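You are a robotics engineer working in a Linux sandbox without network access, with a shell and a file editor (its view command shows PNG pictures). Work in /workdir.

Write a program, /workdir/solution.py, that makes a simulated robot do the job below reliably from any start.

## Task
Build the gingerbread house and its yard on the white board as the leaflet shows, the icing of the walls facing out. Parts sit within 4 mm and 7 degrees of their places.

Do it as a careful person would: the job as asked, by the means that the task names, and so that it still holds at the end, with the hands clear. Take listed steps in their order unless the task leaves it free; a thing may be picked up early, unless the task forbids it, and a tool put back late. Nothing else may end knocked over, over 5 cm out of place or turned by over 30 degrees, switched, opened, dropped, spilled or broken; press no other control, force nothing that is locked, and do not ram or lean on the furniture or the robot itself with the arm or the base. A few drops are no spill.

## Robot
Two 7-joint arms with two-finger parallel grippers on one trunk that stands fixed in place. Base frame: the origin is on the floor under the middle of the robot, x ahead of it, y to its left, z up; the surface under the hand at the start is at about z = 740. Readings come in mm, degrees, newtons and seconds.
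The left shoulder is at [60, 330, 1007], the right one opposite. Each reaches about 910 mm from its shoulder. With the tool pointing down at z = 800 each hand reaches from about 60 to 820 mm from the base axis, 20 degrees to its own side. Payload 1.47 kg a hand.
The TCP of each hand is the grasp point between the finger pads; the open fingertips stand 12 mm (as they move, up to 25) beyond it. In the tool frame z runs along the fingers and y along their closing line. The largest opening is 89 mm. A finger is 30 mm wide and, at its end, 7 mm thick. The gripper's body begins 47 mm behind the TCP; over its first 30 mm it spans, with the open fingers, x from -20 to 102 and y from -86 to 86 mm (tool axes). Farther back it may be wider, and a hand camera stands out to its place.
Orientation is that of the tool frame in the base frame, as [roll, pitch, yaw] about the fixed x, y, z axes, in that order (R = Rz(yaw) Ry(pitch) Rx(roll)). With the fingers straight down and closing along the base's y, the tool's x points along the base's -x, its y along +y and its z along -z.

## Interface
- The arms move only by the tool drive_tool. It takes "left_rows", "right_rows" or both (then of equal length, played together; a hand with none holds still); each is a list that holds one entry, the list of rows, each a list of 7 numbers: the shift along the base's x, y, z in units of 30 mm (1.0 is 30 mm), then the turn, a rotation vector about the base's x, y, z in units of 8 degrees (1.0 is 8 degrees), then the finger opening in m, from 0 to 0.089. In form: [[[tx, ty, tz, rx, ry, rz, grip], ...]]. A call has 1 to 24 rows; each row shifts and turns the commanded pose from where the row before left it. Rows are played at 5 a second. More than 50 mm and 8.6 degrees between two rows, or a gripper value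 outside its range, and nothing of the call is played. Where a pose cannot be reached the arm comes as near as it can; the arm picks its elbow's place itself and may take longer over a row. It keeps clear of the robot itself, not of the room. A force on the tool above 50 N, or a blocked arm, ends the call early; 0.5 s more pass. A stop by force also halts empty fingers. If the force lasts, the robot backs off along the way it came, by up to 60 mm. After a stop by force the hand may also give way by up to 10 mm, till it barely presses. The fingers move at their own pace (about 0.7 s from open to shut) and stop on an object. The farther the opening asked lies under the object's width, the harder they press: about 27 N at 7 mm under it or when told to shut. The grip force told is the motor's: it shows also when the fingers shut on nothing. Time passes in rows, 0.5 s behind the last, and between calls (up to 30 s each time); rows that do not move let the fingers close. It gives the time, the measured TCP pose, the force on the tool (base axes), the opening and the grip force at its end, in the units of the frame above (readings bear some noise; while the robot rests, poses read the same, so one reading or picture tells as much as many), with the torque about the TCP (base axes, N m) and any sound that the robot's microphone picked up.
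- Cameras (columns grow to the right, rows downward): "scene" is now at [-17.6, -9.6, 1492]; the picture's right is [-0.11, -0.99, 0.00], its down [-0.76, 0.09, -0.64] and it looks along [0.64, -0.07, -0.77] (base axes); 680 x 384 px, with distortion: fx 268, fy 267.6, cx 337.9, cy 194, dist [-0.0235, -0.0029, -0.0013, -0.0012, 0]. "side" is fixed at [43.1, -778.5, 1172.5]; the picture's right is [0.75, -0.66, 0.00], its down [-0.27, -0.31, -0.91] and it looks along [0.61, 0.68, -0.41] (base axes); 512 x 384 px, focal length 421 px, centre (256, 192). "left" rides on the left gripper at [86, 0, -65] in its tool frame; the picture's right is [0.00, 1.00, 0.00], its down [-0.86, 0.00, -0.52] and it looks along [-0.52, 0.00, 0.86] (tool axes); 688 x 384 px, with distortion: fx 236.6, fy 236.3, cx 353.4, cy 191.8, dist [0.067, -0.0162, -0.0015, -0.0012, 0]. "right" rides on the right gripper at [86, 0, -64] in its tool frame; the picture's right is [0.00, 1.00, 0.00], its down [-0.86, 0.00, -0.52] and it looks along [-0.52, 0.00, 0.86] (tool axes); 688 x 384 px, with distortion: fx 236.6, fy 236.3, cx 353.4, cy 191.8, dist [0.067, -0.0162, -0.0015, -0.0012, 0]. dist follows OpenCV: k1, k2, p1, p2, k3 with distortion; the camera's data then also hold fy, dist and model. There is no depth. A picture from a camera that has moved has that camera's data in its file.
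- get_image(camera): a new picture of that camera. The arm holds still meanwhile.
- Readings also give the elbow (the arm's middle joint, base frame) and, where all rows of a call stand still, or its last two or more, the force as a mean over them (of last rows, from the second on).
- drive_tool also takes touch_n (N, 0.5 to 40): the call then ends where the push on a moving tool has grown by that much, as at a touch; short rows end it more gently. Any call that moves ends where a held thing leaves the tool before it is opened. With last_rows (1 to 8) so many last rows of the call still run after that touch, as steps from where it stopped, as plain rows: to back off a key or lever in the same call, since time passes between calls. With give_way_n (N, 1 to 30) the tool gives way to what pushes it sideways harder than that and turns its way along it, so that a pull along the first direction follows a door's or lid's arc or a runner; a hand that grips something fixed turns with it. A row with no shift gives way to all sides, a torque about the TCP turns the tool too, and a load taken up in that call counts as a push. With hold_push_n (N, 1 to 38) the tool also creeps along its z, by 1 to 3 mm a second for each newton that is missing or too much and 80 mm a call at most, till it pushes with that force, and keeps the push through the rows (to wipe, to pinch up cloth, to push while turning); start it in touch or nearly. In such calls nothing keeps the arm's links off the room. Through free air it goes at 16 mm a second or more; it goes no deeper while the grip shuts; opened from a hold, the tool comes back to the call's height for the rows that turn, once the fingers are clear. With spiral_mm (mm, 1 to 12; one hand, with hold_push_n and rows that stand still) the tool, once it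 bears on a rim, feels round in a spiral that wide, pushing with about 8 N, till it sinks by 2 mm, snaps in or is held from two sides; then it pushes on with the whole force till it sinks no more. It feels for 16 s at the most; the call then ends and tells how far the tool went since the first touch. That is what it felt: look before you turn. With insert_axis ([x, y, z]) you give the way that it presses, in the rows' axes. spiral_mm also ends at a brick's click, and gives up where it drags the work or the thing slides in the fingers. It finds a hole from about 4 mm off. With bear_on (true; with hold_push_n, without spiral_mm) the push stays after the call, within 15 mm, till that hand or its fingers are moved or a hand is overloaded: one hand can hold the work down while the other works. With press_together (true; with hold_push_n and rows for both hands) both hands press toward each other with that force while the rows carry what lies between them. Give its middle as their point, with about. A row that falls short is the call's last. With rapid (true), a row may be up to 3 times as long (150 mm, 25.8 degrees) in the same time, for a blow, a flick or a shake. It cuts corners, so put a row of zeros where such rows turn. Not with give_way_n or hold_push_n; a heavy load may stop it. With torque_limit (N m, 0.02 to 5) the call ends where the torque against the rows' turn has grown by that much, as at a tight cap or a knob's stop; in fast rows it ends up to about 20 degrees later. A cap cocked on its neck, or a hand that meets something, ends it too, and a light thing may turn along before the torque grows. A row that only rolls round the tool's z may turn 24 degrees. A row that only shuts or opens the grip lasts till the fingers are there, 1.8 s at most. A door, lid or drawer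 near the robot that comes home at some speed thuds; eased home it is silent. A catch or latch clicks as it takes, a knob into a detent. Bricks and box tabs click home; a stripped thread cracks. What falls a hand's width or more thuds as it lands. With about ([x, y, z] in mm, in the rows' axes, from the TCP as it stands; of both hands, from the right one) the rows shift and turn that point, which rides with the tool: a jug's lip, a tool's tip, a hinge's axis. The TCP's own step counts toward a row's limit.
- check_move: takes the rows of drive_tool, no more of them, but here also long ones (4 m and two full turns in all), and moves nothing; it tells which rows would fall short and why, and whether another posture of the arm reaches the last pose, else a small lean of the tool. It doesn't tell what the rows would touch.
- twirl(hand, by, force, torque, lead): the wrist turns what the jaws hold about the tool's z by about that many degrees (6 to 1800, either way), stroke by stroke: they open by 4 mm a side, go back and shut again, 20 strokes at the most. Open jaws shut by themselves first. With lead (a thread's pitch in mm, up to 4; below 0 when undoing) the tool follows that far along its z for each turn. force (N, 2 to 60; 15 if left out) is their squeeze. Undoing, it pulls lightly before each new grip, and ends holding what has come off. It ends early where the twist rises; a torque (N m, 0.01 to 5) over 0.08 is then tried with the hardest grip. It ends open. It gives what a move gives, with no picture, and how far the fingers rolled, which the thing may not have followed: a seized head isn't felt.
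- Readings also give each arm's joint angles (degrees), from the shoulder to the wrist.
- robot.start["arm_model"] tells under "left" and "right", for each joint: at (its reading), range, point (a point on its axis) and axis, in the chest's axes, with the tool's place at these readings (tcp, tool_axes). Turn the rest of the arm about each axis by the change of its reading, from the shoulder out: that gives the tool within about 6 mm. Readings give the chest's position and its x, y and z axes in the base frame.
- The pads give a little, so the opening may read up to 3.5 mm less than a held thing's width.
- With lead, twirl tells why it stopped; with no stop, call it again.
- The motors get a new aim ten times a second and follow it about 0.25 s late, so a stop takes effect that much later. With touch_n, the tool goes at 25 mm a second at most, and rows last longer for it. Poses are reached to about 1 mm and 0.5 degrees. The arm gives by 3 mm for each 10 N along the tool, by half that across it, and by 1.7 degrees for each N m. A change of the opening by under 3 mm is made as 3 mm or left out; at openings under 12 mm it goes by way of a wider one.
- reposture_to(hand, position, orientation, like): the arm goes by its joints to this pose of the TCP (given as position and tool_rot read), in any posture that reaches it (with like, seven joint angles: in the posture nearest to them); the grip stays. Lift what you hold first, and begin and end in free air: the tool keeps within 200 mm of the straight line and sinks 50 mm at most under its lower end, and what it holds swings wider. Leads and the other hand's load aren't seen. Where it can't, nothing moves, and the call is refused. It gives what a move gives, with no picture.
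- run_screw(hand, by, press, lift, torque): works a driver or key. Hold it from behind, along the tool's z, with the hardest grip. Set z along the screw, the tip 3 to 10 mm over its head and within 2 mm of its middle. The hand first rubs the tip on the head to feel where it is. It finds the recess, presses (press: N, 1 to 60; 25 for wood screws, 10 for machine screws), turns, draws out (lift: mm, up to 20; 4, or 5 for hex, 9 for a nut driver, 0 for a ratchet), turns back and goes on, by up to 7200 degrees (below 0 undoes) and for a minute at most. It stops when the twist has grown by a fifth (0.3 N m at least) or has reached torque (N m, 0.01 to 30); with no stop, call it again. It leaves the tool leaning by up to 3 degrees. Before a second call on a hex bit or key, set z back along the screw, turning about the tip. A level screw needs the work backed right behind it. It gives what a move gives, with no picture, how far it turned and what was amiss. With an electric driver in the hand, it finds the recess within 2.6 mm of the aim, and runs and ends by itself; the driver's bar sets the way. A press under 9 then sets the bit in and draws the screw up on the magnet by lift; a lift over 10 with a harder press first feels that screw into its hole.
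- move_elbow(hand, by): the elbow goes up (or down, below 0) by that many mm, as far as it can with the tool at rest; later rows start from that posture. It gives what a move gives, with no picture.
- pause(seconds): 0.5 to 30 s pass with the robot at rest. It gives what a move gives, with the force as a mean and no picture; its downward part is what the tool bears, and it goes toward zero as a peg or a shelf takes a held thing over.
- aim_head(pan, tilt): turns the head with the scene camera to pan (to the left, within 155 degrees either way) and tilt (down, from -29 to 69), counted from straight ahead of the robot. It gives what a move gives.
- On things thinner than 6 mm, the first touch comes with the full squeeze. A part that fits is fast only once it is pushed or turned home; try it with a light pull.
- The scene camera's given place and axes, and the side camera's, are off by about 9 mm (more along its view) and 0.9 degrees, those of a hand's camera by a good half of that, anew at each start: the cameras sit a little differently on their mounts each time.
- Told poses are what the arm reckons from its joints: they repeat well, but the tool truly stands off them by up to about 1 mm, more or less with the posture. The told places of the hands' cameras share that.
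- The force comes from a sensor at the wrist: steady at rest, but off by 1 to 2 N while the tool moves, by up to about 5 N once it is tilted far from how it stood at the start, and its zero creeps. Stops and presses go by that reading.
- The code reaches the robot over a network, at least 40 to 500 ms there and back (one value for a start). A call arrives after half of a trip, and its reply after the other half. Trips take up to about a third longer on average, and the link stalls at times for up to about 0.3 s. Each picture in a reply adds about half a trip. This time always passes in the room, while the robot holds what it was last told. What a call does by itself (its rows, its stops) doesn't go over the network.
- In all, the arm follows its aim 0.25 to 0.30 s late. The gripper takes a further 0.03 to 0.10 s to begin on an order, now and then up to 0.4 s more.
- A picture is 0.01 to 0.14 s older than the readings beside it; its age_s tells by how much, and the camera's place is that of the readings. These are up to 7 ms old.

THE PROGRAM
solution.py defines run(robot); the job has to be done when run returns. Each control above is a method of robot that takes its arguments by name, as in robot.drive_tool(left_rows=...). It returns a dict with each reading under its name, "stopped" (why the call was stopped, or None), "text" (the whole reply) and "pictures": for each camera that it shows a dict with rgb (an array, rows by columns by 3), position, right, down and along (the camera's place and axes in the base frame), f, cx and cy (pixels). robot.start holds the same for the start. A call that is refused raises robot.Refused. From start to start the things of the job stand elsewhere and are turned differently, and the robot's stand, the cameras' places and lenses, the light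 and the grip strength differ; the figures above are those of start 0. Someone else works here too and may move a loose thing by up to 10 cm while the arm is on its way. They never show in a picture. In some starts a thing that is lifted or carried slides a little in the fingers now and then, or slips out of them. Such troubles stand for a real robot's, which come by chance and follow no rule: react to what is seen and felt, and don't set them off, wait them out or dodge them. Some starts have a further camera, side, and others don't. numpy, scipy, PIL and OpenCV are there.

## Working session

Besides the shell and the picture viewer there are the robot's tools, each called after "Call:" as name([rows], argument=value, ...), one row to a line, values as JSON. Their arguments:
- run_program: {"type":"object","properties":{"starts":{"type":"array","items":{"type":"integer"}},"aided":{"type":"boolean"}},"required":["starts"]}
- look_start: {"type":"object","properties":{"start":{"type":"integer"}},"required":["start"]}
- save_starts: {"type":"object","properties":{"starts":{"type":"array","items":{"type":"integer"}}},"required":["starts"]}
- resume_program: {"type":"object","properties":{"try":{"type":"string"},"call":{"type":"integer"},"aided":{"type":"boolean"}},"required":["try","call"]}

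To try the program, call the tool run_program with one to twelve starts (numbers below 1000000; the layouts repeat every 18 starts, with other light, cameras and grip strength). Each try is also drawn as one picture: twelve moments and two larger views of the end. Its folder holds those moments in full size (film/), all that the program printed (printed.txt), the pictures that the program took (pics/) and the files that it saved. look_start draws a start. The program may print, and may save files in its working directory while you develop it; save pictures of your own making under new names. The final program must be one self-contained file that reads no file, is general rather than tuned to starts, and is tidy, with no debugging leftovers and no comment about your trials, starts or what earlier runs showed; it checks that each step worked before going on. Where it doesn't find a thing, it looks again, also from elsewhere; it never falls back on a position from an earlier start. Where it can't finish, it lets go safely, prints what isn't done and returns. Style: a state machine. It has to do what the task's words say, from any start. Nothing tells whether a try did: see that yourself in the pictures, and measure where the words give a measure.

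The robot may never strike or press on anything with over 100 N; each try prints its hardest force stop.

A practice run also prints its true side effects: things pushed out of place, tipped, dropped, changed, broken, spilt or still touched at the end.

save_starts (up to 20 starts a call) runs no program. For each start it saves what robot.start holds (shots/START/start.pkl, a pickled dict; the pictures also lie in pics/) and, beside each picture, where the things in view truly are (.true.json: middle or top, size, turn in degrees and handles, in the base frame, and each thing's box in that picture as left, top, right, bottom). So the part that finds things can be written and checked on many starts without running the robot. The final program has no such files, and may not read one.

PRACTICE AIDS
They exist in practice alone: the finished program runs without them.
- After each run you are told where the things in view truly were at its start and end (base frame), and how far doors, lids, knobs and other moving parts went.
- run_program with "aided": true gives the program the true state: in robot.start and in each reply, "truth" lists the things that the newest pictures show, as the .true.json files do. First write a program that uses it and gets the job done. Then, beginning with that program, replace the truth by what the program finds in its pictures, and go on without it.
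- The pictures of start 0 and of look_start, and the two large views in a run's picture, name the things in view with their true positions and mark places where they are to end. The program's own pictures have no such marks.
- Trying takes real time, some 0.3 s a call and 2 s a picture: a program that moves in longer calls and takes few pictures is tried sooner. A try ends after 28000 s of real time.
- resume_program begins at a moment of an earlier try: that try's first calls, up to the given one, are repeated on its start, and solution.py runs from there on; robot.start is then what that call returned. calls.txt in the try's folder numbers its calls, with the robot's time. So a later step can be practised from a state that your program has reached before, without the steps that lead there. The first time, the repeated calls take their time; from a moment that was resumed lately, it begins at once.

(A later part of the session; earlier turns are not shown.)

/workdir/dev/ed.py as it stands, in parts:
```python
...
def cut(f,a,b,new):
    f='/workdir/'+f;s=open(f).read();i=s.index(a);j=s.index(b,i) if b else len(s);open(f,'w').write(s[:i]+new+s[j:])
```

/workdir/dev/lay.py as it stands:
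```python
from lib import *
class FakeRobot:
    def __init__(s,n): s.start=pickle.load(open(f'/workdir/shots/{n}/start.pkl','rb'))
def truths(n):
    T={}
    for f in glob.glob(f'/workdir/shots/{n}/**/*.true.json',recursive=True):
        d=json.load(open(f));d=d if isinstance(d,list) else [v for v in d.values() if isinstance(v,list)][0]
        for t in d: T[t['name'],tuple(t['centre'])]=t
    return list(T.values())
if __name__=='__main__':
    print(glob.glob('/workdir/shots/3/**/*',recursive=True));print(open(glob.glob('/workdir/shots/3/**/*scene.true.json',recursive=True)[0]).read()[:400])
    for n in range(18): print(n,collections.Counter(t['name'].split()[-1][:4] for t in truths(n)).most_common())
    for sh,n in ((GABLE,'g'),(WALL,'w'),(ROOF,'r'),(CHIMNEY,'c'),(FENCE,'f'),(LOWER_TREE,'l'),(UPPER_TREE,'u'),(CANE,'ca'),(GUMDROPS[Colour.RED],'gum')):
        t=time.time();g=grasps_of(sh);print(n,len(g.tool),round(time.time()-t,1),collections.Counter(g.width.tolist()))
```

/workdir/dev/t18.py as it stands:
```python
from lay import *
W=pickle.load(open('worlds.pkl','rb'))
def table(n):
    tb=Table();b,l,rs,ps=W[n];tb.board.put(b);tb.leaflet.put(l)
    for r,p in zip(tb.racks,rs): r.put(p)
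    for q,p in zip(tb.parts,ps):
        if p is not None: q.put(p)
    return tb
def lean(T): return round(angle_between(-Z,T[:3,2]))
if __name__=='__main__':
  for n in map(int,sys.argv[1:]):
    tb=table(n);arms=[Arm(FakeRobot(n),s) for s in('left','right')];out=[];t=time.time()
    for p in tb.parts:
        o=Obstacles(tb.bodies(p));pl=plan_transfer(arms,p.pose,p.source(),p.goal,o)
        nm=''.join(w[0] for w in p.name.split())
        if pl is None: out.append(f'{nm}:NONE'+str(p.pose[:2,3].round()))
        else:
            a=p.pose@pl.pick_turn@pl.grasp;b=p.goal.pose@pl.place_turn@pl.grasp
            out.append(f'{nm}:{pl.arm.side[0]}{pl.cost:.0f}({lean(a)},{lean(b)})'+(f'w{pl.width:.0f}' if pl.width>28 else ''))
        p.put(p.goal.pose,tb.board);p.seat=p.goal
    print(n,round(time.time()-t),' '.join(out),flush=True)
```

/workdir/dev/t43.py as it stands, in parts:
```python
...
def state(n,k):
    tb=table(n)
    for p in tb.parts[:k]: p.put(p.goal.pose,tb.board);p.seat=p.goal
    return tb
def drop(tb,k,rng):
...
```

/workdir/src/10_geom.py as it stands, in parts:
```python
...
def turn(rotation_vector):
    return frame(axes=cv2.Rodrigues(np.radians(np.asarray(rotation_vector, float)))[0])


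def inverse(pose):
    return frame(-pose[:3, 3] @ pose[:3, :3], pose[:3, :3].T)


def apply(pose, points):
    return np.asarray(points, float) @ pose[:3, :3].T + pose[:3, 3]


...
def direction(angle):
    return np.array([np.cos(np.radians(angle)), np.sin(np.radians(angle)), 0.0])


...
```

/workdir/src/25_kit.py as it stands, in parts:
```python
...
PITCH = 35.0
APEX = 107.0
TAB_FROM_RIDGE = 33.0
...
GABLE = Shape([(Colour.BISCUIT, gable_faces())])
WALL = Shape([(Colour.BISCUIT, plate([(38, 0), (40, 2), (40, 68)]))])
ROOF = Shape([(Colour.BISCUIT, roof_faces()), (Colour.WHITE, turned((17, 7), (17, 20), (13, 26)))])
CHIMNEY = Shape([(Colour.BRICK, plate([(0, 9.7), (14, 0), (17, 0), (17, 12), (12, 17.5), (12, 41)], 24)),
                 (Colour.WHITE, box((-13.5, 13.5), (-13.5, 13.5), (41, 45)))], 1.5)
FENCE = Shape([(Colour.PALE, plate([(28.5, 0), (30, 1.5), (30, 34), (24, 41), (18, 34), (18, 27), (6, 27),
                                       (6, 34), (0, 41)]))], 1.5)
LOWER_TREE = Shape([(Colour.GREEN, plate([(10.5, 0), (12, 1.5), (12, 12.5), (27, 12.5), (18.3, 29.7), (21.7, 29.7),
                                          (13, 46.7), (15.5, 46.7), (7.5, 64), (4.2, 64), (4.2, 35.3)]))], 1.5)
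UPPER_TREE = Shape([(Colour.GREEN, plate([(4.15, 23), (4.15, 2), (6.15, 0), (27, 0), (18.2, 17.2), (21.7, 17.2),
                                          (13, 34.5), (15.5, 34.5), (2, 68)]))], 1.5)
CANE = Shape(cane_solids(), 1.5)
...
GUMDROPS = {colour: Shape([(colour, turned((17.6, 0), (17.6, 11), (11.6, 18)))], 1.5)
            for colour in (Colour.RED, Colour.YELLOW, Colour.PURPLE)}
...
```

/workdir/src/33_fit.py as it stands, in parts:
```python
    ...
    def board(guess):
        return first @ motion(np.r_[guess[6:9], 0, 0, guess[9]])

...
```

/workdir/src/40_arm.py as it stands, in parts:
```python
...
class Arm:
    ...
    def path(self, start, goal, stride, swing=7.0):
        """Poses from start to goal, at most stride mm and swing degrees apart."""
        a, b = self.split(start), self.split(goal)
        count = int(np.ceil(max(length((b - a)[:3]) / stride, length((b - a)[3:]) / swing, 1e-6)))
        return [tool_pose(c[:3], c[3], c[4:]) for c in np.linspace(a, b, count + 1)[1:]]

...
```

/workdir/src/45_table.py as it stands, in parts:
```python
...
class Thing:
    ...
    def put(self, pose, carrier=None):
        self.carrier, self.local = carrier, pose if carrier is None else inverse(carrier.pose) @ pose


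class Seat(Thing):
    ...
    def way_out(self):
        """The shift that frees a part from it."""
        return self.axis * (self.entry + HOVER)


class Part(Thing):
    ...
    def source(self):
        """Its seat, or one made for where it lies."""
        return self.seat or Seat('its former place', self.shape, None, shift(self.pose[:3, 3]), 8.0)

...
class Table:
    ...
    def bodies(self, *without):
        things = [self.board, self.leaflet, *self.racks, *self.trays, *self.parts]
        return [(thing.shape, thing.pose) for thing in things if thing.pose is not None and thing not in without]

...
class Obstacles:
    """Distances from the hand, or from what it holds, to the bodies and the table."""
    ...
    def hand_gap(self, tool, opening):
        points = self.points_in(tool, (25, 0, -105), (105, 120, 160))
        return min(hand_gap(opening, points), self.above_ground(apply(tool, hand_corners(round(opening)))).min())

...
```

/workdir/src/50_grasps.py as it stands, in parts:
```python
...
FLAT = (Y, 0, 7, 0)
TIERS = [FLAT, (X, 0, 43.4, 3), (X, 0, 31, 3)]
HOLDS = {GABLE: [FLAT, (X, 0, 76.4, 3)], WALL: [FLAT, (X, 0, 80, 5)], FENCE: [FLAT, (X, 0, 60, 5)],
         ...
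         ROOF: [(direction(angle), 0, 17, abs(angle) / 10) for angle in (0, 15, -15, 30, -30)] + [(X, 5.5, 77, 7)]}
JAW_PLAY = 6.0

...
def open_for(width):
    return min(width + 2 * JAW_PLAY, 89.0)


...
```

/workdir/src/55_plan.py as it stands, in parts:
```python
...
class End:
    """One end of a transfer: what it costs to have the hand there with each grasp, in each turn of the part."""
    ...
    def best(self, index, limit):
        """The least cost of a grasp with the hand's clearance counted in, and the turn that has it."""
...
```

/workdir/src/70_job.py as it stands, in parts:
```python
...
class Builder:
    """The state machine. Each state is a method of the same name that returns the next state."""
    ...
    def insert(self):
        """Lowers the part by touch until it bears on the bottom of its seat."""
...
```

```bash
cd /workdir; cat src/30_view.py src/33_fit.py src/35_search.py
```

```text
# ------------------------------------------------------------------ pictures


WEAK_STEP = 0.22
# From and to which hue each colour runs, and between which strengths it begins to count.
HUES = {Colour.BISCUIT: (36, 61, 0.42, 0.6), Colour.PALE: (60, 74, 0.45, 0.65), Colour.GREEN: (100, 140, 0.25, 0.45),
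        Colour.BRICK: (16, 31, 0.55, 0.8), Colour.RED: (3, 16, 0.9, 1.25), Colour.YELLOW: (79, 92, 0.6, 0.95),
        Colour.PURPLE: (-70, -35, 0.25, 0.45), Colour.TRAY: (0, 16, 0.25, 0.4)}


def told_camera(picture):
    left, _, right = np.linalg.svd(np.array([picture['right'], picture['down'], picture['along']], float).T)
    return frame(picture['position'], left @ right)


class View:
    """A picture with its camera's pose; for a hand's camera also the tool's pose and opening."""

    def __init__(self, picture, pose, white, tool=None, opening=0.0):
        self.pose = pose
        self.fingers = [] if tool is None else [(finger_shape(round(opening)), tool)]
        self.focal = np.array([picture['f'], picture.get('fy', picture['f'])], float)
        self.centre = np.array([picture['cx'], picture['cy']]) - 0.4
        self.distortion = np.array(picture.get('dist', np.zeros(5)), float)
        self.rgb = np.float32(picture['rgb'] / np.array(white) * np.mean(white))
        self.size = np.array(self.rgb.shape[1::-1])
        self._cues = {}

    @property
    def eye(self):
        return self.pose[:3, 3]

    def project(self, points):
        """Pixels of points in the base frame; far outside the picture for what the lens can't see."""
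        local = (points - self.eye) @ self.pose[:3, :3]
        depth = np.maximum(local[..., 2], 1e-3)
        x, y = local[..., 0] / depth, local[..., 1] / depth
        k1, k2, p1, p2, k3 = self.distortion
        r = np.minimum(x * x + y * y, 3.2)
        radial = 1 + r * (k1 + r * (k2 + r * k3))
        return np.stack([x * radial + 2 * p1 * x * y + p2 * (r + 2 * x * x),
                         y * radial + 2 * p2 * x * y + p1 * (r + 2 * y * y)], -1) * self.focal + self.centre

    def rays(self, pixels):
        flat = (np.asarray(pixels, float).reshape(-1, 1, 2) - self.centre) / self.focal
        flat = cv2.undistortPoints(flat, np.eye(3), self.distortion)[:, 0]
        return unit(np.c_[flat, np.ones(len(flat))] @ self.pose[:3, :3].T)

    def at_height(self, pixels, z):
        rays = self.rays(pixels)
        return self.eye + rays * ((z - self.eye[2]) / np.minimum(rays[:, 2], -1e-3))[:, None]

    def ground(self):
        """For each pixel, row by row, the spot that it shows a little over the table."""
        return np.float32(self.at_height(np.indices(self.size[::-1])[::-1].reshape(2, -1).T, BOARD_TOP)[:, :2])

    def contains(self, pixels, margin=4):
        return ((pixels > margin) & (pixels < self.size - 1 - margin)).all(-1)

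    def sees(self, points, bodies):
        """Which points are in the picture and hidden neither by the fingers nor by one of the bodies."""
        seen = self.contains(self.project(points))
        for shape, pose in (*bodies, *self.fingers):
            back = inverse(pose)
            seen[seen] = ~shape.hides(apply(back, self.eye), apply(back, points[seen]))
        return seen

    def outline(self, shape, pose, bodies):
        """Indices of the edge samples of a shape that should show."""
        towards = unit(apply(inverse(pose), self.eye) - shape.edge)
        a, b = (towards * shape.normal_a).sum(1), (towards * shape.normal_b).sum(1)
        shown = np.flatnonzero((a * b < 0) | (shape.crease & (np.minimum(a, b) > 0.08)))
        return shown[self.sees(apply(pose, shape.edge[shown]), [(shape, pose), *bodies])]

    def faces(self, shape, pose, bodies):
        """Which of a shape's face samples should show, and their columns and rows."""
        points = apply(pose, shape.skin)
        seen = (unit(apply(inverse(pose), self.eye) - shape.skin) * shape.skin_normal).sum(1) > 0.25
        seen[seen] = self.sees(points[seen], [(shape, pose), *bodies])
        return seen, *np.int32(self.project(points[seen]) + 0.5).T

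    def beside(self, bodies):
        """A mask of the pixels that none of the bodies takes up."""
        mask = np.ones(self.rgb.shape[:2], np.uint8)
        for shape, pose in bodies:
            corners = apply(pose, shape.triangles[:, :3])
            for triangle in self.project(corners[((corners - self.eye) @ self.pose[:3, 2]).min(1) > 10]):
                cv2.fillConvexPoly(mask, np.int32(triangle.clip(-3000, 3000) + 0.5), 0)
        return cv2.erode(mask, np.ones((3, 3), np.uint8))

    def contrast(self):
        """Channels in which a step means much the same in light and in shade."""
        red, green, blue = np.moveaxis(np.sqrt(self.rgb + 10), -1, 0)
        return np.dstack([(red + green + blue) / 3, red - green, (red + green) / 2 - blue])

    def likeness(self):
        """For each pixel, how much it looks like each Colour, from 0 to 255."""
        red, green, blue = np.moveaxis(cv2.GaussianBlur(self.rgb, (0, 0), 0.7) + 4, -1, 0)
        warm, yellow = np.log(red / green), np.log(green / blue)
        hue, vivid = np.degrees(np.arctan2(yellow, warm)), np.hypot(warm, yellow)
        bright = np.maximum(np.maximum(red, green), blue)

        def ramp(value, none, full):
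            return np.clip((value - none) / (full - none), 0, 1)

        maps = np.zeros(self.rgb.shape[:2] + (len(Colour),), np.float32)
        for colour, (low, high, dull, rich) in HUES.items():
            maps[..., colour] = (ramp(hue, low - 4, low) * ramp(hue, high + 4, high) * ramp(vivid, dull, rich)
                                 * ramp(bright, 22, 36))
        maps[..., Colour.WHITE] = ramp(vivid, 0.22, 0.12) * ramp(bright, 70, 110)
        stripes = cv2.blur(maps[..., [Colour.WHITE, Colour.TRAY]], (9, 9)).min(2)
        maps[..., Colour.STRIPED] = ramp(stripes, 0.02, 0.12) * (1 - maps[..., Colour.PALE])
        return np.uint8(255 * maps)

    def clear(self):
        """Where the picture isn't taken up by the fingers."""
        mask = self.beside(self.fingers)
        mask[[0, -1]] = mask[:, [0, -1]] = 0
        return mask

    def cues(self, blur):
        """Smoothed maps for searching: the doubled edge direction in two channels, and the likeness."""
        if blur not in self._cues:
            smooth = cv2.GaussianBlur(self.contrast, (0, 0), 0.7)
            dx, dy = (cv2.Sobel(smooth, cv2.CV_32F, *order) / 8 for order in ((1, 0), (0, 1)))
            doubled = np.dstack([(dy * dy - dx * dx).sum(2), -2 * (dx * dy).sum(2)])
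            doubled /= (dx * dx + dy * dy).sum(2, keepdims=True) + WEAK_STEP ** 2
            ridges = cv2.GaussianBlur(doubled, (0, 0), blur) - cv2.GaussianBlur(doubled, (0, 0), 2 + 3 * blur)
            self._cues[blur] = np.float16(ridges * (1.3 + 0.5 * blur)), cv2.GaussianBlur(self.likeness, (0, 0), blur / 2)
        return self._cues[blur]

    def steps(self, pixels, along, reach):
        """The three clearest steps across the direction along at each pixel: offsets and strengths."""
        across = along[:, ::-1] * (-1, 1)
        offsets = np.arange(-reach - 2.5, reach + 2.6, 0.5)
        profile = 0
        for aside in (-1, 0, 1):
            spots = ((pixels + aside * along)[:, None] + across[:, None] * offsets[:, None]).astype(np.float32)
            profile = profile + cv2.remap(self.contrast, spots, None, cv2.INTER_CUBIC, borderMode=cv2.BORDER_REPLICATE)
        slope = np.linalg.norm(gaussian_filter1d(profile, 1.3, axis=1, order=1), axis=2)[:, 4:-4] * 2 / 3
        before, here, after = slope[:, :-2], slope[:, 1:-1], slope[:, 2:]
        peaks = np.where((here >= before) & (here > after), here, 0)
        places = offsets[5:-5] + 0.25 * np.clip((before - after) / np.minimum(before + after - 2 * here, -1e-6), -1, 1)
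        best = np.argsort(-peaks, 1)[:, :3]
        return across, np.take_along_axis(places, best, 1), np.take_along_axis(peaks, best, 1)


# ------------------------------------------------------------------ fitting shapes to pictures

Fit = collections.namedtuple('Fit', 'pose information support samples')


def fit(shape, pose, views, spread, bodies=(), pivot=None, reaches=(4, 2.5, 2)):
    """Moves a shape so that its edges lie on the pictures' edges.

    spread tells how far it may have moved along and about the axes of the pivot (if none is given:
    the base's axes, through its middle); bodies may hide it.
    The result's support is the share of its visible edges that the pictures confirm.
    """
    start = shift(apply(pose, shape.middle)) if pivot is None else pivot
    pose, local = start, inverse(start) @ pose
    prior = np.diag(1 / np.square(np.maximum(spread, 1e-3)))
    nudges = np.array([motion(0.01 * step) for step in np.eye(6)])
    information, agreement = prior, []
    for reach in reaches:
        matches = []
        for view in views:
            shown = view.outline(shape, pose @ local, bodies)
            if len(shown):
                points = apply(local, shape.edge[shown])
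                pixels = view.project(apply(pose, points))
                along = view.project(apply(pose @ local, shape.edge[shown] + shape.along[shown])) - pixels
                across, offsets, strengths = view.steps(pixels, unit(along), reach)
                clarity = strengths ** 2 / (strengths ** 2 + WEAK_STEP ** 2) * strengths / (strengths[:, :1] + 1e-6)
                weight = np.minimum(np.linalg.norm(along, axis=1), 1)
                matches.append((view, points, across, (pixels * across).sum(1)[:, None] + offsets, clarity, weight))
        for width in np.geomspace(reach * 0.6, max(reach * 0.25, 0.6), 4):
            information, pull, agreement = prior.copy(), -prior @ step_between(start, pose), []
            for view, points, across, found, clarity, weight in matches:
                here = (view.project(apply(pose, points)) * across).sum(1)
                slopes = np.array([(view.project(apply(pose @ nudge, points)) * across).sum(1) - here
                                   for nudge in nudges]).T / 0.01
                errors = found - here[:, None]
                trust = clarity * np.exp(-0.5 * (errors / width) ** 2)
                trust *= weight[:, None] / (trust.sum(1, keepdims=True) + 0.3)
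                information += slopes.T @ (slopes * trust.sum(1, keepdims=True))
                pull += slopes.T @ (trust * errors).sum(1)
                agreement.append(np.c_[(clarity * np.exp(-0.5 * errors ** 2)).max(1) * weight, weight])
            pose = pose @ motion(1.3 * np.linalg.solve(information, pull))
    confirmed, samples = np.vstack(agreement).sum(0) if agreement else (0.0, 0.0)
    return Fit(pose @ local, information - prior, float(confirmed / max(samples, 1)), float(samples))


def calibrate(views, fits):
    """Finds how a hand's camera really sits, from the board as it was fitted in several pictures.

    Returns the correction to the camera's pose, the board's pose, and each picture's misfit.
    """
    first = rested(fits[0].pose, BOARD_TOP)
    arm_noise = np.diag(np.square([0.3, 0.3, 0.3, 0.08, 0.08, 0.08]))
    scales = [np.linalg.cholesky(np.linalg.inv(np.linalg.inv(found.information + 1e-3 * np.eye(6)) + arm_noise)).T
              for found in fits]

    def board(guess):
        return first @ motion(np.r_[guess[6:9], 0, 0, guess[9]])

    def misfits(guess):
        return np.array([scale @ step_between(board(guess), about(view.pose, motion(guess[:6])) @ found.pose)
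                         for view, found, scale in zip(views, fits, scales)])

    spread = (6, 6, 12, 1, 1, 1, 50, 50, 0.2, 10)
    best = least_squares(lambda guess: np.r_[misfits(guess).ravel(), guess / spread], np.zeros(10)).x
    return motion(best[:6]), board(best), np.linalg.norm(misfits(best), axis=1)


def pads_offset(views, correction, opening):
    """The step from the told TCP to the middle between the pads, from pictures with the same opening."""
    views = [copy.copy(view) for view in views]
    for view in views:
        view.pose, view.fingers = inverse(view.fingers[0][1]) @ view.pose @ correction, []
    found = fit(pads_shape(opening), np.eye(4), views, (1, 2, 1, 0, 0, 0), pivot=np.eye(4), reaches=(6, 4, 2.5, 2))
    return shift(0, np.clip(found.pose[1, 3], -2, 2), 0)


# ------------------------------------------------------------------ searching pictures for shapes

DICE = np.random.default_rng(0)
Sighting = collections.namedtuple('Sighting', 'pose support colour samples')


def scatter(spread, count):
    """Random small motions; spread gives their sizes along and about the axes."""
    steps = DICE.normal(size=(count, 6)) * spread
    poses = np.tile(np.eye(4), (count, 1, 1))
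    poses[:, :3, 3], poses[:, :3, :3] = steps[:, :3], Rotation.from_rotvec(steps[:, 3:], degrees=True).as_matrix()
    return poses


def resemblance(shape, poses, views, blur, count):
    """A quick score for each of many poses, from so many samples of the shape's edges and faces."""
    edge, skin = (np.linspace(0, len(samples) - 1, count).astype(int) for samples in (shape.edge, shape.skin))
    axes, places = transposed(poses[:, :3, :3]), poses[:, None, :3, 3]
    points = np.vstack([shape.edge[edge], shape.edge[edge] + shape.along[edge], shape.skin[skin]]) @ axes + places
    score = np.zeros(len(poses))
    for view in views:
        eye = ((view.eye - places) @ poses[:, :3, :3])[:, 0]
        a, b, front = (eye @ normals.T > (normals * samples).sum(1) for normals, samples in (
            (shape.normal_a[edge], shape.edge[edge]), (shape.normal_b[edge], shape.edge[edge]),
            (shape.skin_normal[skin], shape.skin[skin])))
        pixels = view.project(points)
        u, v = np.moveaxis(np.clip(pixels + 0.5, 0, view.size - 1).astype(int), -1, 0)
        along = unit(pixels[:, count:-count] - pixels[:, :count])
        (ridges, likeness), clear = view.cues(blur), view.clear[v, u]
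        ridges = ridges[v[:, :count], u[:, :count]]
        lined = ridges[..., 0] * (2 * along[..., 0] ** 2 - 1) + ridges[..., 1] * 2 * along[..., 0] * along[..., 1]
        tinted = likeness[v[:, -count:], u[:, -count:], shape.skin_colour[skin]] / 255
        showing = (a != b) + 0.4 * (a & b & shape.crease[edge])
        score += ((lined - 0.15) * showing * clear[:, :count]).sum(1) / np.maximum(showing.sum(1), 1)
        score += ((tinted - 0.4) * front * clear[:, -count:]).sum(1) / np.maximum(front.sum(1), 1)
    return score


def guesses(shape, colour, views, rests, bodies=(), count=20000, near=None, radius=0.0):
    """Poses that put a shape onto pixels of one of its colours which the bodies don't explain.

    rests are the shape's poses before any turn about the vertical or level shift.
    The poses lie anywhere on the table, or about within a radius of the place near.
    """
    weights = []
    for view in views:
        weight = (view.likeness[..., colour] / 255 * view.clear * view.beside(bodies)).ravel() ** 2 + 1e-9
        if near is not None:
            weight *= 1e-9 + (np.linalg.norm(view.ground - near[:2], axis=1) < radius + shape.radius)
        weights.append(weight)
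    poses = []
    for view, weight in zip(views, weights):
        share = 1 + int(count * weight.sum() / sum(map(np.sum, weights)))
        v, u = np.divmod(DICE.choice(len(weight), share, p=weight / weight.sum()), view.size[0])
        some = scatter((0, 0, 0, 0, 0, 1e4), share) @ np.array(rests)[DICE.integers(len(rests), size=share)]
        spots = shape.skin[DICE.choice(np.flatnonzero((shape.skin_colour == colour) | (shape is CANE)), share)]
        spots = np.einsum('nij,nj->ni', some[:, :3, :3], spots) + some[:, :3, 3]
        some[:, :3, 3] += view.at_height(np.c_[u, v], spots[:, 2]) - spots
        poses.append(some)
    poses = np.vstack(poses)
    return poses[(np.abs(poses[:, :2, 3] - (600, 0)) < (400, 800)).all(1)]


def sight(shape, pose, views, spread, bodies=(), pivot=None, reaches=(4, 2.5, 2)):
    """Fits a shape, and tells also how much of it shows its proper colour."""
    found, tints = fit(shape, pose, views, spread, bodies, pivot, reaches), [np.zeros(0)]
    for view in views:
        seen, u, v = view.faces(shape, found.pose, bodies)
        tints.append(view.likeness[v, u, shape.skin_colour[seen]] / 255)
    tints = np.hstack(tints)
    return Sighting(found.pose, found.support, float(tints.sum() / max(len(tints), 1)), found.samples)


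def search(shape, poses, views, spread, bodies=(), pivot=None, tries=4):
    """The best sighting that grows out of the given poses; spread and pivot are those of fit."""
    if not len(poses):
        return Sighting(None, 0.0, 0.0, 0.0)
    nearest = min(length(apply(poses[0], shape.middle) - view.eye) for view in views)
    blurs = [6, 3, 1.5] if 240 * shape.radius / nearest > 110 else [3, 1.5, 1]
    for count, keep in ((30, 2500), (100, 400)):
        if len(poses) > keep:
            scores = [resemblance(shape, poses[i:i + 300], views, blurs[0], count) for i in range(0, len(poses), 300)]
            poses = poses[np.argsort(-np.hstack(scores))[:keep]]
    corners = np.array([(*shape.low, 1), (*shape.high, 1), (shape.low[0], *shape.high[1:], 1)])
    climbed = []
    while len(poses) and len(climbed) < 3 * tries:
        pose = poses[0]
        poses = poses[np.linalg.norm(corners @ transposed(poses - pose), axis=2).max(1) > 0.25 * shape.radius + 5]
        for blur, scale in zip(np.repeat(blurs, 3), np.geomspace(1, 0.12, 9)):
            centre = shift(apply(pose, shape.middle)) if pivot is None else pivot
            trials = np.vstack([[pose], about(centre, scatter(np.array(spread) * scale, 60)) @ pose])
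            scores = resemblance(shape, trials, views, blur, 160)
            pose = trials[scores.argmax()]
        climbed.append((scores.max(), pose))
    sightings = []
    for _, pose in sorted(climbed, key=lambda pair: -pair[0]):
        if len(sightings) < tries and all(max(apart(pose, other.pose)) > 4 for other in sightings):
            sightings.append(sight(shape, pose, views, spread, bodies, pivot, (blurs[0] + 1, 3, 2.5, 2)))
    return max(sightings, key=merit)


def merit(sighting):
    return (sighting.support + 0.5 * min(sighting.colour, 0.75)) * sighting.samples / (sighting.samples + 12)


def likeliest(*sightings):
    """The first sighting, unless a later one is clearly better."""
    return functools.reduce(lambda a, b: b if merit(b) > merit(a) + 0.07 else a, sightings)


def convincing(sighting):
    return sighting.support > 0.5 and sighting.colour > 0.2 and sighting.samples > 25
```

```bash
cd /workdir; cat dev/hooks.py; cat dev/t43.py; cat dev/lib.py; cat sm; ls runs; nproc; free -m
```

```text
# ================= development hooks (not part of the final program)
import pickle, time, traceback
np.set_printoptions(suppress=True, precision=1, linewidth=200)
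_L = open('log.txt', 'w'); _G = dict(t=0, truth=None, calls=0, b=None, rec=[], state='', pics=0)
_NAMES = {BOARD: 'board', GABLE: 'gable', WALL: 'wall', ROOF: 'roof', CHIMNEY: 'chimney', FENCE: 'fence', LOWER_TREE: 'lower', UPPER_TREE: 'upper', CANE: 'cane', LEAFLET: 'leaflet', HOUSE_RACK: 'hrack', YARD_RACK: 'yrack', **{s: c.name.lower() for c, s in GUMDROPS.items()}}
_SH = {'snow board': BOARD, 'door gable': GABLE, 'window gable': GABLE, 'gingerbread wall': WALL, 'gingerbread roof': ROOF, 'biscuit chimney': CHIMNEY, 'biscuit fence': FENCE, 'tree lower half': LOWER_TREE, 'tree upper half': UPPER_TREE, 'candy cane': CANE}
def log(*a): print(*a, file=_L, flush=True)
def _err(shape, pose):
    c = [t for t in _G['truth'] or [] if _SH.get(t['name']) is shape]
    if not c or pose is None: return ''
    m = apply(pose, shape.middle); t = min(c, key=lambda t: length(m - t['centre']))
    return f"err{(m - t['centre']) @ pose[:3, :3]} tilt {angle_between(Z, pose[:3, 2]):.0f}/{t['tilt']}"
class _Spy:
    def __init__(s, r): s.r = r; s.start = r.start; s.Refused = r.Refused
    def __getattr__(s, n):
        f = getattr(s.r, n)
        def g(**k):
            r = f(**k); _G['calls'] += 1; _G['t'] = r.get('time', _G['t'])
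            if n == 'get_image':
                _G['pics'] += 1
                if 'truth' in r: _G['truth'] = r['truth']
            else: _G['last'] = {k: v for k, v in r.items() if k not in ('pictures', 'truth', 'text')}
            if n == 'get_image': pass
            elif r.get('stopped') and _G['state'] != 'insert': log('      STOP', n, str(r['stopped'])[:110])
            for line in r.get('text', '').split('\n'):
                if 'sound' in line.lower() or 'heard' in line.lower(): log('      SOUND', line[:120])
            return r
        return g
def _wrap(cls, name, after):
    f = getattr(cls, name)
    def g(self, *a, **k):
        r = f(self, *a, **k); after(self, r, *a, **k); return r
    setattr(cls, name, g)
def _F(side): return np.array(_G['last'][side + '_ft_force'])
def _moved(arm, ok, *goals, **k):
    if _G['state'] == 'insert' and (k.get('stride') == 1.4 or not ok):
        b = _G['b']; log('      push', k.get('touch_n'), step_between(b.job.seat.pose @ b.job.place_turn, b.part.pose), 'op', arm.opening, 'touch' if arm.stopped else '')
    elif not ok: log('      move failed', arm.side, step_between(goals[-1], arm.pose), 'F', _F(arm.side), 'J', np.round(_G['last'][arm.side + '_joint angles']), 'spare', round(float(arm.spare_reach(goals[-1]))))
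_wrap(Arm, 'move', _moved)
_wrap(Arm, 'set_grip', lambda arm, r, o: log(f"      grip {o:.1f} -> {arm.opening} {_G['last'][arm.side + '_gripper_force']} N F", _F(arm.side)))
_po0 = pads_offset
def pads_offset(*a):
    r = _po0(*a); log('    pads', r[1, 3].round(2)); return r
_wrap(Table, 'register', lambda t, r, p, pose: p.done or log('      reg', p.name, p.seat and p.seat.name, p.middle, p.pose[2, :3].round(2).tolist()))
_me0 = measure
_lk0 = likeliest
def likeliest(*s):
    _G['lk'] = s; return _lk0(*s)
def measure(shape, pose, views, *aa, **k):
    _depth[0] += 1; r = _me0(shape, pose, views, *aa, **k); a, b = _G['lk'][0], _G['lk'][-1]; _depth[0] -= 1
    sh = shape if shape in _NAMES else _G['b'].part.shape
    for v in views: _G['rec'][v.n]['fits'].append((_NAMES[sh], r.pose))
    m = shift(sh.middle)
    log(f"    meas {_NAMES[sh]} v{[v.n for v in views]} s{a.support:.2f} c{a.colour:.2f} n{a.samples:.0f}", _err(sh, a.pose), f"| {merit(b) - merit(a):+.2f}", step_between(pose @ m, b.pose @ m), 'TAKEN ' + _err(sh, b.pose) if r is not a else '')
    return r
_view0 = View.__init__
def _view(self, picture, pose, white, tool=None, opening=0.0):
    _view0(self, picture, pose, white, tool, opening); self.n = len(_G['rec'])
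    _G['rec'].append(dict(pic={**picture, 'rgb': cv2.imencode('.png', picture['rgb'])[1]}, tool=tool, opening=opening, pose=pose, white=white, truth=_G['truth'], state=_G['state'], part=getattr(_G['b'].part, 'name', ''), fits=[], bodies=[(_NAMES[s], p) for s, p in _G['b'].table.bodies() if s in _NAMES]))
View.__init__ = _view
_depth = [0]
def _spy(name):
    f = globals()[name]
    def g(shape, pose, views, *a, **k):
        _depth[0] += 1
        try: r = f(shape, pose, views, *a, **k)
        finally: _depth[0] -= 1
        if not _depth[0] and r.pose is not None:
            if _G['state'] in ('grasp', 'show'): shape = _G['b'].part.shape
            nm = _NAMES.get(shape, 'rack')
            for v in views: _G['rec'][v.n]['fits'].append((nm, r.pose))
            if _G['state'] != 'calibrate': log(f"    {'learn' if _G['state'] in ('grasp', 'show') else 'seen' if _G['state'] == 'approach' and name == 'sight' else name} {nm} v{[v.n for v in views]} s{r.support:.2f} c{getattr(r, 'colour', 0):.2f} n{r.samples:.0f}", step_between(pose, r.pose) if name != 'search' else r.pose[:3, 3], _err(shape, r.pose))
        return r
    globals()[name] = g
for _n in ('fit', 'sight', 'search'): _spy(_n)
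_cal0 = calibrate
def calibrate(v, f):
    r = _cal0(v, f); log('    calibrate', len(v), step_between(np.eye(4), r[0]), r[2], _err(BOARD, r[1])); return r
_route0 = plan_route
def plan_route(arm, goal, *a, **k):
    r = _route0(arm, goal, *a, **k)
    if r is None: log('      NO ROUTE', arm.side, arm.split(arm.pose), arm.split(goal))
    return r
def _things(b): return [b.table.board, b.table.leaflet, *b.table.racks, *b.table.parts]
def _snap(b):
    T = _things(b); S = b.table.slots
    return dict(start={**_G['start'], **_G['last']}, arms=[(a.mount, a.white, a.grip) for a in b.arms], scene=(b.scene_correction, b.scene_white), early=[T.index(p) for p in b.early],
                things=[(T.index(t.carrier) if t.carrier else None, t.local, 'goal' if getattr(t, 'done', 0) else S.index(t.seat) if getattr(t, 'seat', None) in S else None) for t in T])
def _state(name):
    f = getattr(Builder, name)
    def g(self):
        _G['b'] = self; _G['state'] = name; t = time.process_time()
        if name != 'choose': log(f"{_G['t']:.0f}s #{_G['calls']} {name.upper()}", getattr(self.part, 'name', '') if name in ('plan', 'seek') else '')
        else: _G['snaps'][_G['calls']] = _snap(self); pickle.dump(_G['snaps'], open('snaps.pkl', 'wb'))
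        r = _TRICK(self, name) or f(self)
        if name == 'plan' and self.job:
            j = self.job; log(f'    {j.arm.side} cost {j.cost:.1f} w{j.width} to {j.seat.name} grasp', j.grasp[:3, 3], j.grasp[:3, 2], 'cam', j.grasp[:3, 0], f'cpu {time.process_time() - t:.1f}')
        return r
    setattr(Builder, name, g)
for _s in State:
    if _s is not State.DONE: _state(_s.name.lower())
_RESUME = None
def _TRICK(b, name): pass
_init0 = Builder.__init__
def _init(b, robot):
    _init0(b, robot); _G['b'] = b
    if _RESUME:
        T = _things(b); b.scene_correction, b.scene_white = _RESUME['scene']; b.early = [T[i] for i in _RESUME['early']]
        for a, v in zip(b.arms, _RESUME['arms']): a.mount, a.white, a.grip = v
        for t, (c, local, seat) in zip(T, _RESUME['things']):
            t.carrier, t.local = None if c is None else T[c], local
            if isinstance(t, Part): t.seat = t.goal if seat == 'goal' else None if seat is None else b.table.slots[seat]
        b.orient = lambda: (b.__dict__.pop('orient'), State.CHOOSE)[1]
Builder.__init__ = _init
_run0 = run
def run(robot):
    spy = _Spy(robot); _G['snaps'] = {}
    if _RESUME: spy.start = _RESUME['start']; _G['calls'] = _RESUME['calls']
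    _G['start'] = _G['last'] = {k: v for k, v in spy.start.items() if k not in ('pictures', 'truth', 'text')}
    try: _run0(spy)
    except Exception: log(traceback.format_exc()); print(traceback.format_exc()[-700:])
    log(f"END {_G['t']:.0f}s calls {_G['calls']} pics {_G['pics']} cpu {time.process_time():.0f} mem {__import__('resource').getrusage(0).ru_maxrss // 1024}")
    pickle.dump(_G['rec'], open('rec.pkl', 'wb'))
from t18 import *
from rv import rec
def state(n,k):
    tb=table(n)
    for p in tb.parts[:k]: p.put(p.goal.pose,tb.board);p.seat=p.goal
    return tb
def drop(tb,k,rng):
    p=tb.parts[k];sh=p.shape;o=Obstacles(tb.bodies(p));src=p.middle;goal=apply(p.goal.pose,sh.middle)
    while 1:
        u=rng.choice([0,rng.random(),1,1]);c=src+(goal-src)*u+rng.normal(size=3)*30
        rest=RESTS[sh][rng.integers(1,3) if len(RESTS[sh])==3 else rng.integers(len(RESTS[sh]))]
        P=shift(c)@turn(Z*rng.uniform(0,360))@rest@shift(-sh.middle);P=grounded(sh,P,tb.floor(c))
        pts=apply(inverse(P),o.points.T[o.points[2]>tb.floor(c)+1.5])
        hull=np.array([tb.floor(q) for q in apply(P,sh.edge[::9])])
        if sh.distance(pts)>1.5 and (hull>=tb.floor(c)).mean()>.75 and hull.max()<=tb.floor(c) and not(k>3 and box_gap(apply(inverse(tb.board.pose),c)[:2],np.array([-50,-9]),np.array([50,89]))<0): return P
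def solve(n,tb,k):
    b=Builder(FakeRobot(n));b.table=tb;p=b.part=tb.parts[k];out=[]
    for leg in range(5):
        if b.plan() is not State.APPROACH: return False,out
        pl=b.job;a=p.pose@pl.pick_turn@pl.grasp;c=pl.seat.pose@pl.place_turn@pl.grasp
        out.append(f'{pl.arm.side[0]}{pl.cost:.0f}({lean(a)},{lean(c)})w{pl.width:.0f}'+('' if pl.seat is p.goal else '>'+pl.seat.name[2:6]))
        tb.register(p,pl.seat.pose@pl.place_turn)
        if p.done: return True,out
    return False,out
if __name__=='__main__':
  N=int(sys.argv[1])
  for k in map(int,sys.argv[2:]):
    ok=0
    for i in range(N):
        rng=np.random.default_rng(100*k+i);n=int(rng.integers(18));tb=state(n,k);p=tb.parts[k];P=drop(tb,k,rng);p.seat=None;p.put(P);t=time.time()
        loc=apply(inverse(tb.board.pose),p.middle).round();r,out=solve(n,tb,k);ok+=r
        if not r or os.environ.get('V'): print('  ',i,'L',n,loc,P[2,:3].round(),r,*out,round(time.time()-t),flush=True)
    print(p.name,ok,'/',N,flush=True)
import glob,pickle,json,os,time,sys
for _f in sorted(glob.glob('/workdir/src/*.py')): exec(compile(open(_f).read(),_f,'exec'))
np.set_printoptions(suppress=True,precision=2,linewidth=170)
def picfile(p):
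    p=p.replace('.png','');d=json.load(open(p+'.json'));d['rgb']=cv2.imread(p+'.png')[:,:,::-1].copy();return d
def draw(view,items,scale=2,bodies=None,gain=1.0,crop=None,flip=True,label=''):
    im=cv2.resize(np.clip(view.rgb[:,:,::-1]*gain,0,255).astype(np.uint8),None,fx=scale,fy=scale,interpolation=cv2.INTER_CUBIC);allp=[]
    for k,(sh,T) in enumerate(items):
        s=view.outline(sh,T,[b for b in (items if bodies is None else bodies) if b[1] is not T])
        uv=(view.project(apply(T,sh.edge[s]))+.5)*scale-.5;allp+=list(uv)
        for u in uv: cv2.circle(im,(int(u[0]*16),int(u[1]*16)),10,(255,255,0),-1,cv2.LINE_AA,4)
    if crop and len(allp):
        c=(np.min(allp,0)+np.max(allp,0))/2;im=cv2.getRectSubPix(im,crop,(float(round(c[0]))+.5,float(round(c[1]))+.5))
    elif crop: im=im[:crop[1],:crop[0]]
    if flip: im=im[::-1,::-1].copy()
    if label: cv2.putText(im,label,(3,14),0,.5,(0,255,255),1)
    return im
def sheet(ims,cols,out='/workdir/pics/t.png'):
    h=max(i.shape[0] for i in ims);w=max(i.shape[1] for i in ims);o=np.zeros((-(-len(ims)//cols)*h,cols*w,3),np.uint8)
    for k,i in enumerate(ims): o[k//cols*h:k//cols*h+i.shape[0],k%cols*w:k%cols*w+i.shape[1]]=i
    cv2.imwrite(out,o)
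SH={'snow board':BOARD,'door gable':GABLE,'window gable':GABLE,'gingerbread wall':WALL,'gingerbread roof':ROOF,'biscuit chimney':CHIMNEY,'biscuit fence':FENCE,'tree lower half':LOWER_TREE,'tree upper half':UPPER_TREE,'candy cane':CANE}
def tpose(t):
    sh=SH[t['name']];return sh,shift(t['centre'])@turn(Z*t['yaw'])@shift(-sh.middle)
#!/usr/bin/env python
# one line per transfer
import sys,re,glob
for d in sorted(sum((glob.glob(f'/workdir/runs/{a}*') for a in sys.argv[1:]),[])):
    print('==',d.split('/')[-1]);line='';st=''
    for l in open(d+'/log.txt'):
        m=re.match(r'(\d+)s #(\d+) (\w+) ?(.*)',l)
        if m:
            st=m[3]
            if st=='PLAN': print(line);line=f"#{m[2]} {m[4].strip()}:"
            elif st in('APPROACH','GRASP','RELEASE','CHECK'): pass
            else: line+=' '+{'CARRY':'c','AIM':'a','INSERT':'i'}.get(st,st)
        elif ' cost ' in l: line+=' '+l.split()[0][0].upper()+l.split()[2]+('' if line.split(':')[0].split(' ',1)[1] in l else '>'+l.split(' to ')[1].split(' grasp')[0])
        elif 'push' in l: v=re.search(r'\[(.*?)\]',l)[1].split();line+=f"({float(v[2]):.0f}{'' if 'touch' in l else '!'})"
        elif 'TAKEN' in l: e=re.findall(r'err\[(.*?)\]',l);line+=' T'+st[:2].lower()+(str([round(max(abs(float(x)) for x in q.split())) for q in e]).replace(', ','>') if e else '')
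        elif 'left the tool' in l: line+=' SLIP'
        elif 'STOP' in l: line+=' stop'
        elif 'SOUND' in l: line+=' '+l.split()[-1]
        elif 'move failed' in l: line+=' mf'
        elif 'NO ROUTE' in l: line+=' nr'
        elif l.startswith('END') or 'Error' in l: line+=' '+l.strip()
    print(line)
002_start1
003_start2
004_start9
005_start8
006_start3
007_start19
007_start20
007_start23
007_start24
007_start25
007_start26
007_start28
007_start29
007_start30
007_start34
009_start51
010_start36
010_start37
010_start39
010_start42
010_start43
010_start45
010_start46
010_start48
010_start49
011_start2
012_start2
013_start2
014_start2
015_start10
015_start2
015_start5
016_start5
017_start21
017_start32
017_start33
018_start54
018_start55
018_start58
018_start61
018_start67
018_start69
2
               total        used        free      shared  buff/cache   available
Mem:            3984         269        3804          13          68        3715
Swap:              0           0           0
```

```bash
cd /workdir; cat dev/t18.py; cat > dev/t44.py <<'E'
from t43 import *
def anypick(n,tb,p):
    b=Builder(FakeRobot(n));o=Obstacles(tb.bodies(p));best=(99,)
    for arm in b.arms:
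        e=End(arm,p.shape,p.pose,p.source().way_out(),o);c=e.costs.min(0)
        for i in np.argsort(c)[:1500]:
            if c[i]>best[0]: break
            k,t=e.best(i,min(best[0],30))
            if t is not None and hand_gap(open_for(e.grasps.width[i]),apply(inverse(e.grasps.tool[i]),p.shape.cloud))>.8: best=(round(k,1),arm.side[0],lean(e.tools[t,i]),e.grasps.width[i],e.grasps.size[i].round(1))
    return best
if __name__=='__main__':
  N=int(sys.argv[1])
  for k in map(int,sys.argv[2:]):
    out=[]
    for i in range(N):
        rng=np.random.default_rng(100*k+i);n=int(rng.integers(18));tb=state(n,k);p=tb.parts[k];P=drop(tb,k,rng);p.seat=None;p.put(P)
        r=anypick(n,tb,p);loc=apply(inverse(tb.board.pose),p.middle).round().astype(int)
        out.append(f'{i}:{r[1]}{r[0]:.0f}/{r[2]}' if len(r)>1 else f'{i}:NONE{loc.tolist()}')
    print(p.name,*out,flush=True)
E
cd dev; time python t44.py 12 0 2 4 7 9 11 13
```

```text
from lay import *
W=pickle.load(open('worlds.pkl','rb'))
def table(n):
    tb=Table();b,l,rs,ps=W[n];tb.board.put(b);tb.leaflet.put(l)
    for r,p in zip(tb.racks,rs): r.put(p)
    for q,p in zip(tb.parts,ps):
        if p is not None: q.put(p)
    return tb
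def lean(T): return round(angle_between(-Z,T[:3,2]))
if __name__=='__main__':
  for n in map(int,sys.argv[1:]):
    tb=table(n);arms=[Arm(FakeRobot(n),s) for s in('left','right')];out=[];t=time.time()
    for p in tb.parts:
        o=Obstacles(tb.bodies(p));pl=plan_transfer(arms,p.pose,p.source(),p.goal,o)
        nm=''.join(w[0] for w in p.name.split())
        if pl is None: out.append(f'{nm}:NONE'+str(p.pose[:2,3].round()))
        else:
            a=p.pose@pl.pick_turn@pl.grasp;b=p.goal.pose@pl.place_turn@pl.grasp
            out.append(f'{nm}:{pl.arm.side[0]}{pl.cost:.0f}({lean(a)},{lean(b)})'+(f'w{pl.width:.0f}' if pl.width>28 else ''))
        p.put(p.goal.pose,tb.board);p.seat=p.goal
    print(n,round(time.time()-t),' '.join(out),flush=True)
door gable 0:NONE[-9, 12, 4] 1:NONE[39, 6, 4] 2:NONE[13, 8, 4] 3:l16/30 4:r16/30 5:l16/30 6:r14/30 7:r16/30 8:l16/30 9:l14/30 10:l16/30 11:l16/30
left wall 0:l4/0 1:l4/0 2:NONE[-91, 55, 4] 3:r6/0 4:l7/20 5:r4/10 6:r5/0 7:l5/0 8:r4/0 9:r4/0 10:l4/10 11:r7/20
left roof 0:l2/0 1:l3/0 2:l2/0 3:l2/0 4:l2/0 5:l3/10 6:l2/0 7:l2/0 8:l3/0 9:l2/0 10:l4/10 11:l2/0
left fence 0:r5/10 1:NONE[91, 0, 4] 2:r4/0 3:NONE[-88, 65, 4] 4:r4/0 5:r4/0 6:r4/0 7:NONE[67, -42, 4] 8:NONE[-162, 52, -14] 9:r10/50 10:l4/10 11:l4/0
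left lower tree half 0:NONE[247, 22, 6] 1:l9/50 2:NONE[262, -27, 6] 3:r15/40 4:NONE[10, -48, 4] 5:l9/50 6:NONE[-60, -35, 4] 7:l9/50 8:NONE[-74, -71, 4] 9:NONE[-56, -87, 4] 10:NONE[-99, -33, 4] 11:NONE[204, -20, 6]
left upper tree half 0:l12/50 1:NONE[25, -43, 4] 2:NONE[305, 57, 6] 3:r15/40 4:NONE[317, 59, 6] 5:NONE[223, 106, 6] 6:NONE[-75, -32, 4] 7:NONE[218, -16, 6] 8:NONE[274, 111, 6] 9:r12/40 10:NONE[-127, -139, -14] 11:NONE[283, 125, 6]
left candy cane 0:NONE[2, -41, 4] 1:r3/0 2:r3/0 3:l6/0 4:NONE[57, -14, 4] 5:r4/0 6:r3/0 7:l6/0 8:NONE[16, -58, 4] 9:NONE[-76, -7, 4] 10:NONE[148, 87, -14] 11:l11/40
real	0m31.966s
user	0m31.246s
sys	0m0.495s
```

```bash
cd /workdir; cat dev/ed.py; python - <<'E'
import sys;sys.path.insert(0,'dev')
from ed import *
f='src/50_grasps.py'
cut(f,"TIERS = [FLAT","JAW_PLAY = 6.0",'''TIERS = [FLAT, (X, 0, 54, 3), (X, 0, 43.4, 3), (X, 0, 31, 3)]
TABS = [(slope, slope[2] * APEX + TAB_FROM_RIDGE, 14.6, 6) for slope in (apply(turn(Y * angle), X) for angle in (PITCH, 180 - PITCH))]
HOLDS = {GABLE: [FLAT, (X, 0, 76.4, 3), *TABS], WALL: [FLAT, (X, 0, 80, 5), (Z, 34, 68, 5)],
         FENCE: [FLAT, (X, 0, 60, 5), (Z, 20.5, 41, 5)], LOWER_TREE: TIERS + [(X, 0, 24, 3), (Z, 32, 64, 5)],
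         UPPER_TREE: TIERS + [(Z, 34, 68, 5)], CANE: [(Y, 0, 7.8, 0), (X, 0, 7.8, 3), (X, 10, 27.8, 5), (Z, 36.2, 72.4, 9)],
         CHIMNEY: [(X, 0, 27, 0), (Y, 0, 27, 0), (Z, 22.5, 45, 5)],
         **{shape: [(Y, 0, 17.6, 0)] for shape in GUMDROPS.values()},
         ROOF: [(direction(angle), 0, 17, abs(angle) / 10) for angle in (0, 15, -15, 30, -30)] + [(X, 5.5, 77, 7)]}
''')
E
sed -n 1,25p src/50_grasps.py
```

```text
def sub(f,a,b):
    f='/workdir/'+f;s=open(f).read(); assert s.count(a)>=1,(f,a); open(f,'w').write(s.replace(a,b))
def cut(f,a,b,new):
    f='/workdir/'+f;s=open(f).read();i=s.index(a);j=s.index(b,i) if b else len(s);open(f,'w').write(s[:i]+new+s[j:])
# ------------------------------------------------------------------ grasps

# How the jaws can close on each part: the direction, the middle along it, the width, and a cost
# for holds on thin edges, which are for when no other will do.
FLAT = (Y, 0, 7, 0)
TIERS = [FLAT, (X, 0, 54, 3), (X, 0, 43.4, 3), (X, 0, 31, 3)]
TABS = [(slope, slope[2] * APEX + TAB_FROM_RIDGE, 14.6, 6) for slope in (apply(turn(Y * angle), X) for angle in (PITCH, 180 - PITCH))]
HOLDS = {GABLE: [FLAT, (X, 0, 76.4, 3), *TABS], WALL: [FLAT, (X, 0, 80, 5), (Z, 34, 68, 5)],
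         FENCE: [FLAT, (X, 0, 60, 5), (Z, 20.5, 41, 5)], LOWER_TREE: TIERS + [(X, 0, 24, 3), (Z, 32, 64, 5)],
         UPPER_TREE: TIERS + [(Z, 34, 68, 5)], CANE: [(Y, 0, 7.8, 0), (X, 0, 7.8, 3), (X, 10, 27.8, 5), (Z, 36.2, 72.4, 9)],
         CHIMNEY: [(X, 0, 27, 0), (Y, 0, 27, 0), (Z, 22.5, 45, 5)],
         **{shape: [(Y, 0, 17.6, 0)] for shape in GUMDROPS.values()},
         ROOF: [(direction(angle), 0, 17, abs(angle) / 10) for angle in (0, 15, -15, 30, -30)] + [(X, 5.5, 77, 7)]}
JAW_PLAY = 6.0

Grasps = collections.namedtuple('Grasps', 'tool width contact size back cost')


def open_for(width):
    return min(width + 2 * JAW_PLAY, 89.0)


def shut_for(shape, width):
    """Thin parts take the full squeeze; on the others it would be too hard, and gumdrops are soft."""
    return 0.0 if width < 10 else width - 2.6 if shape in GUMDROPS.values() else width - 5
```

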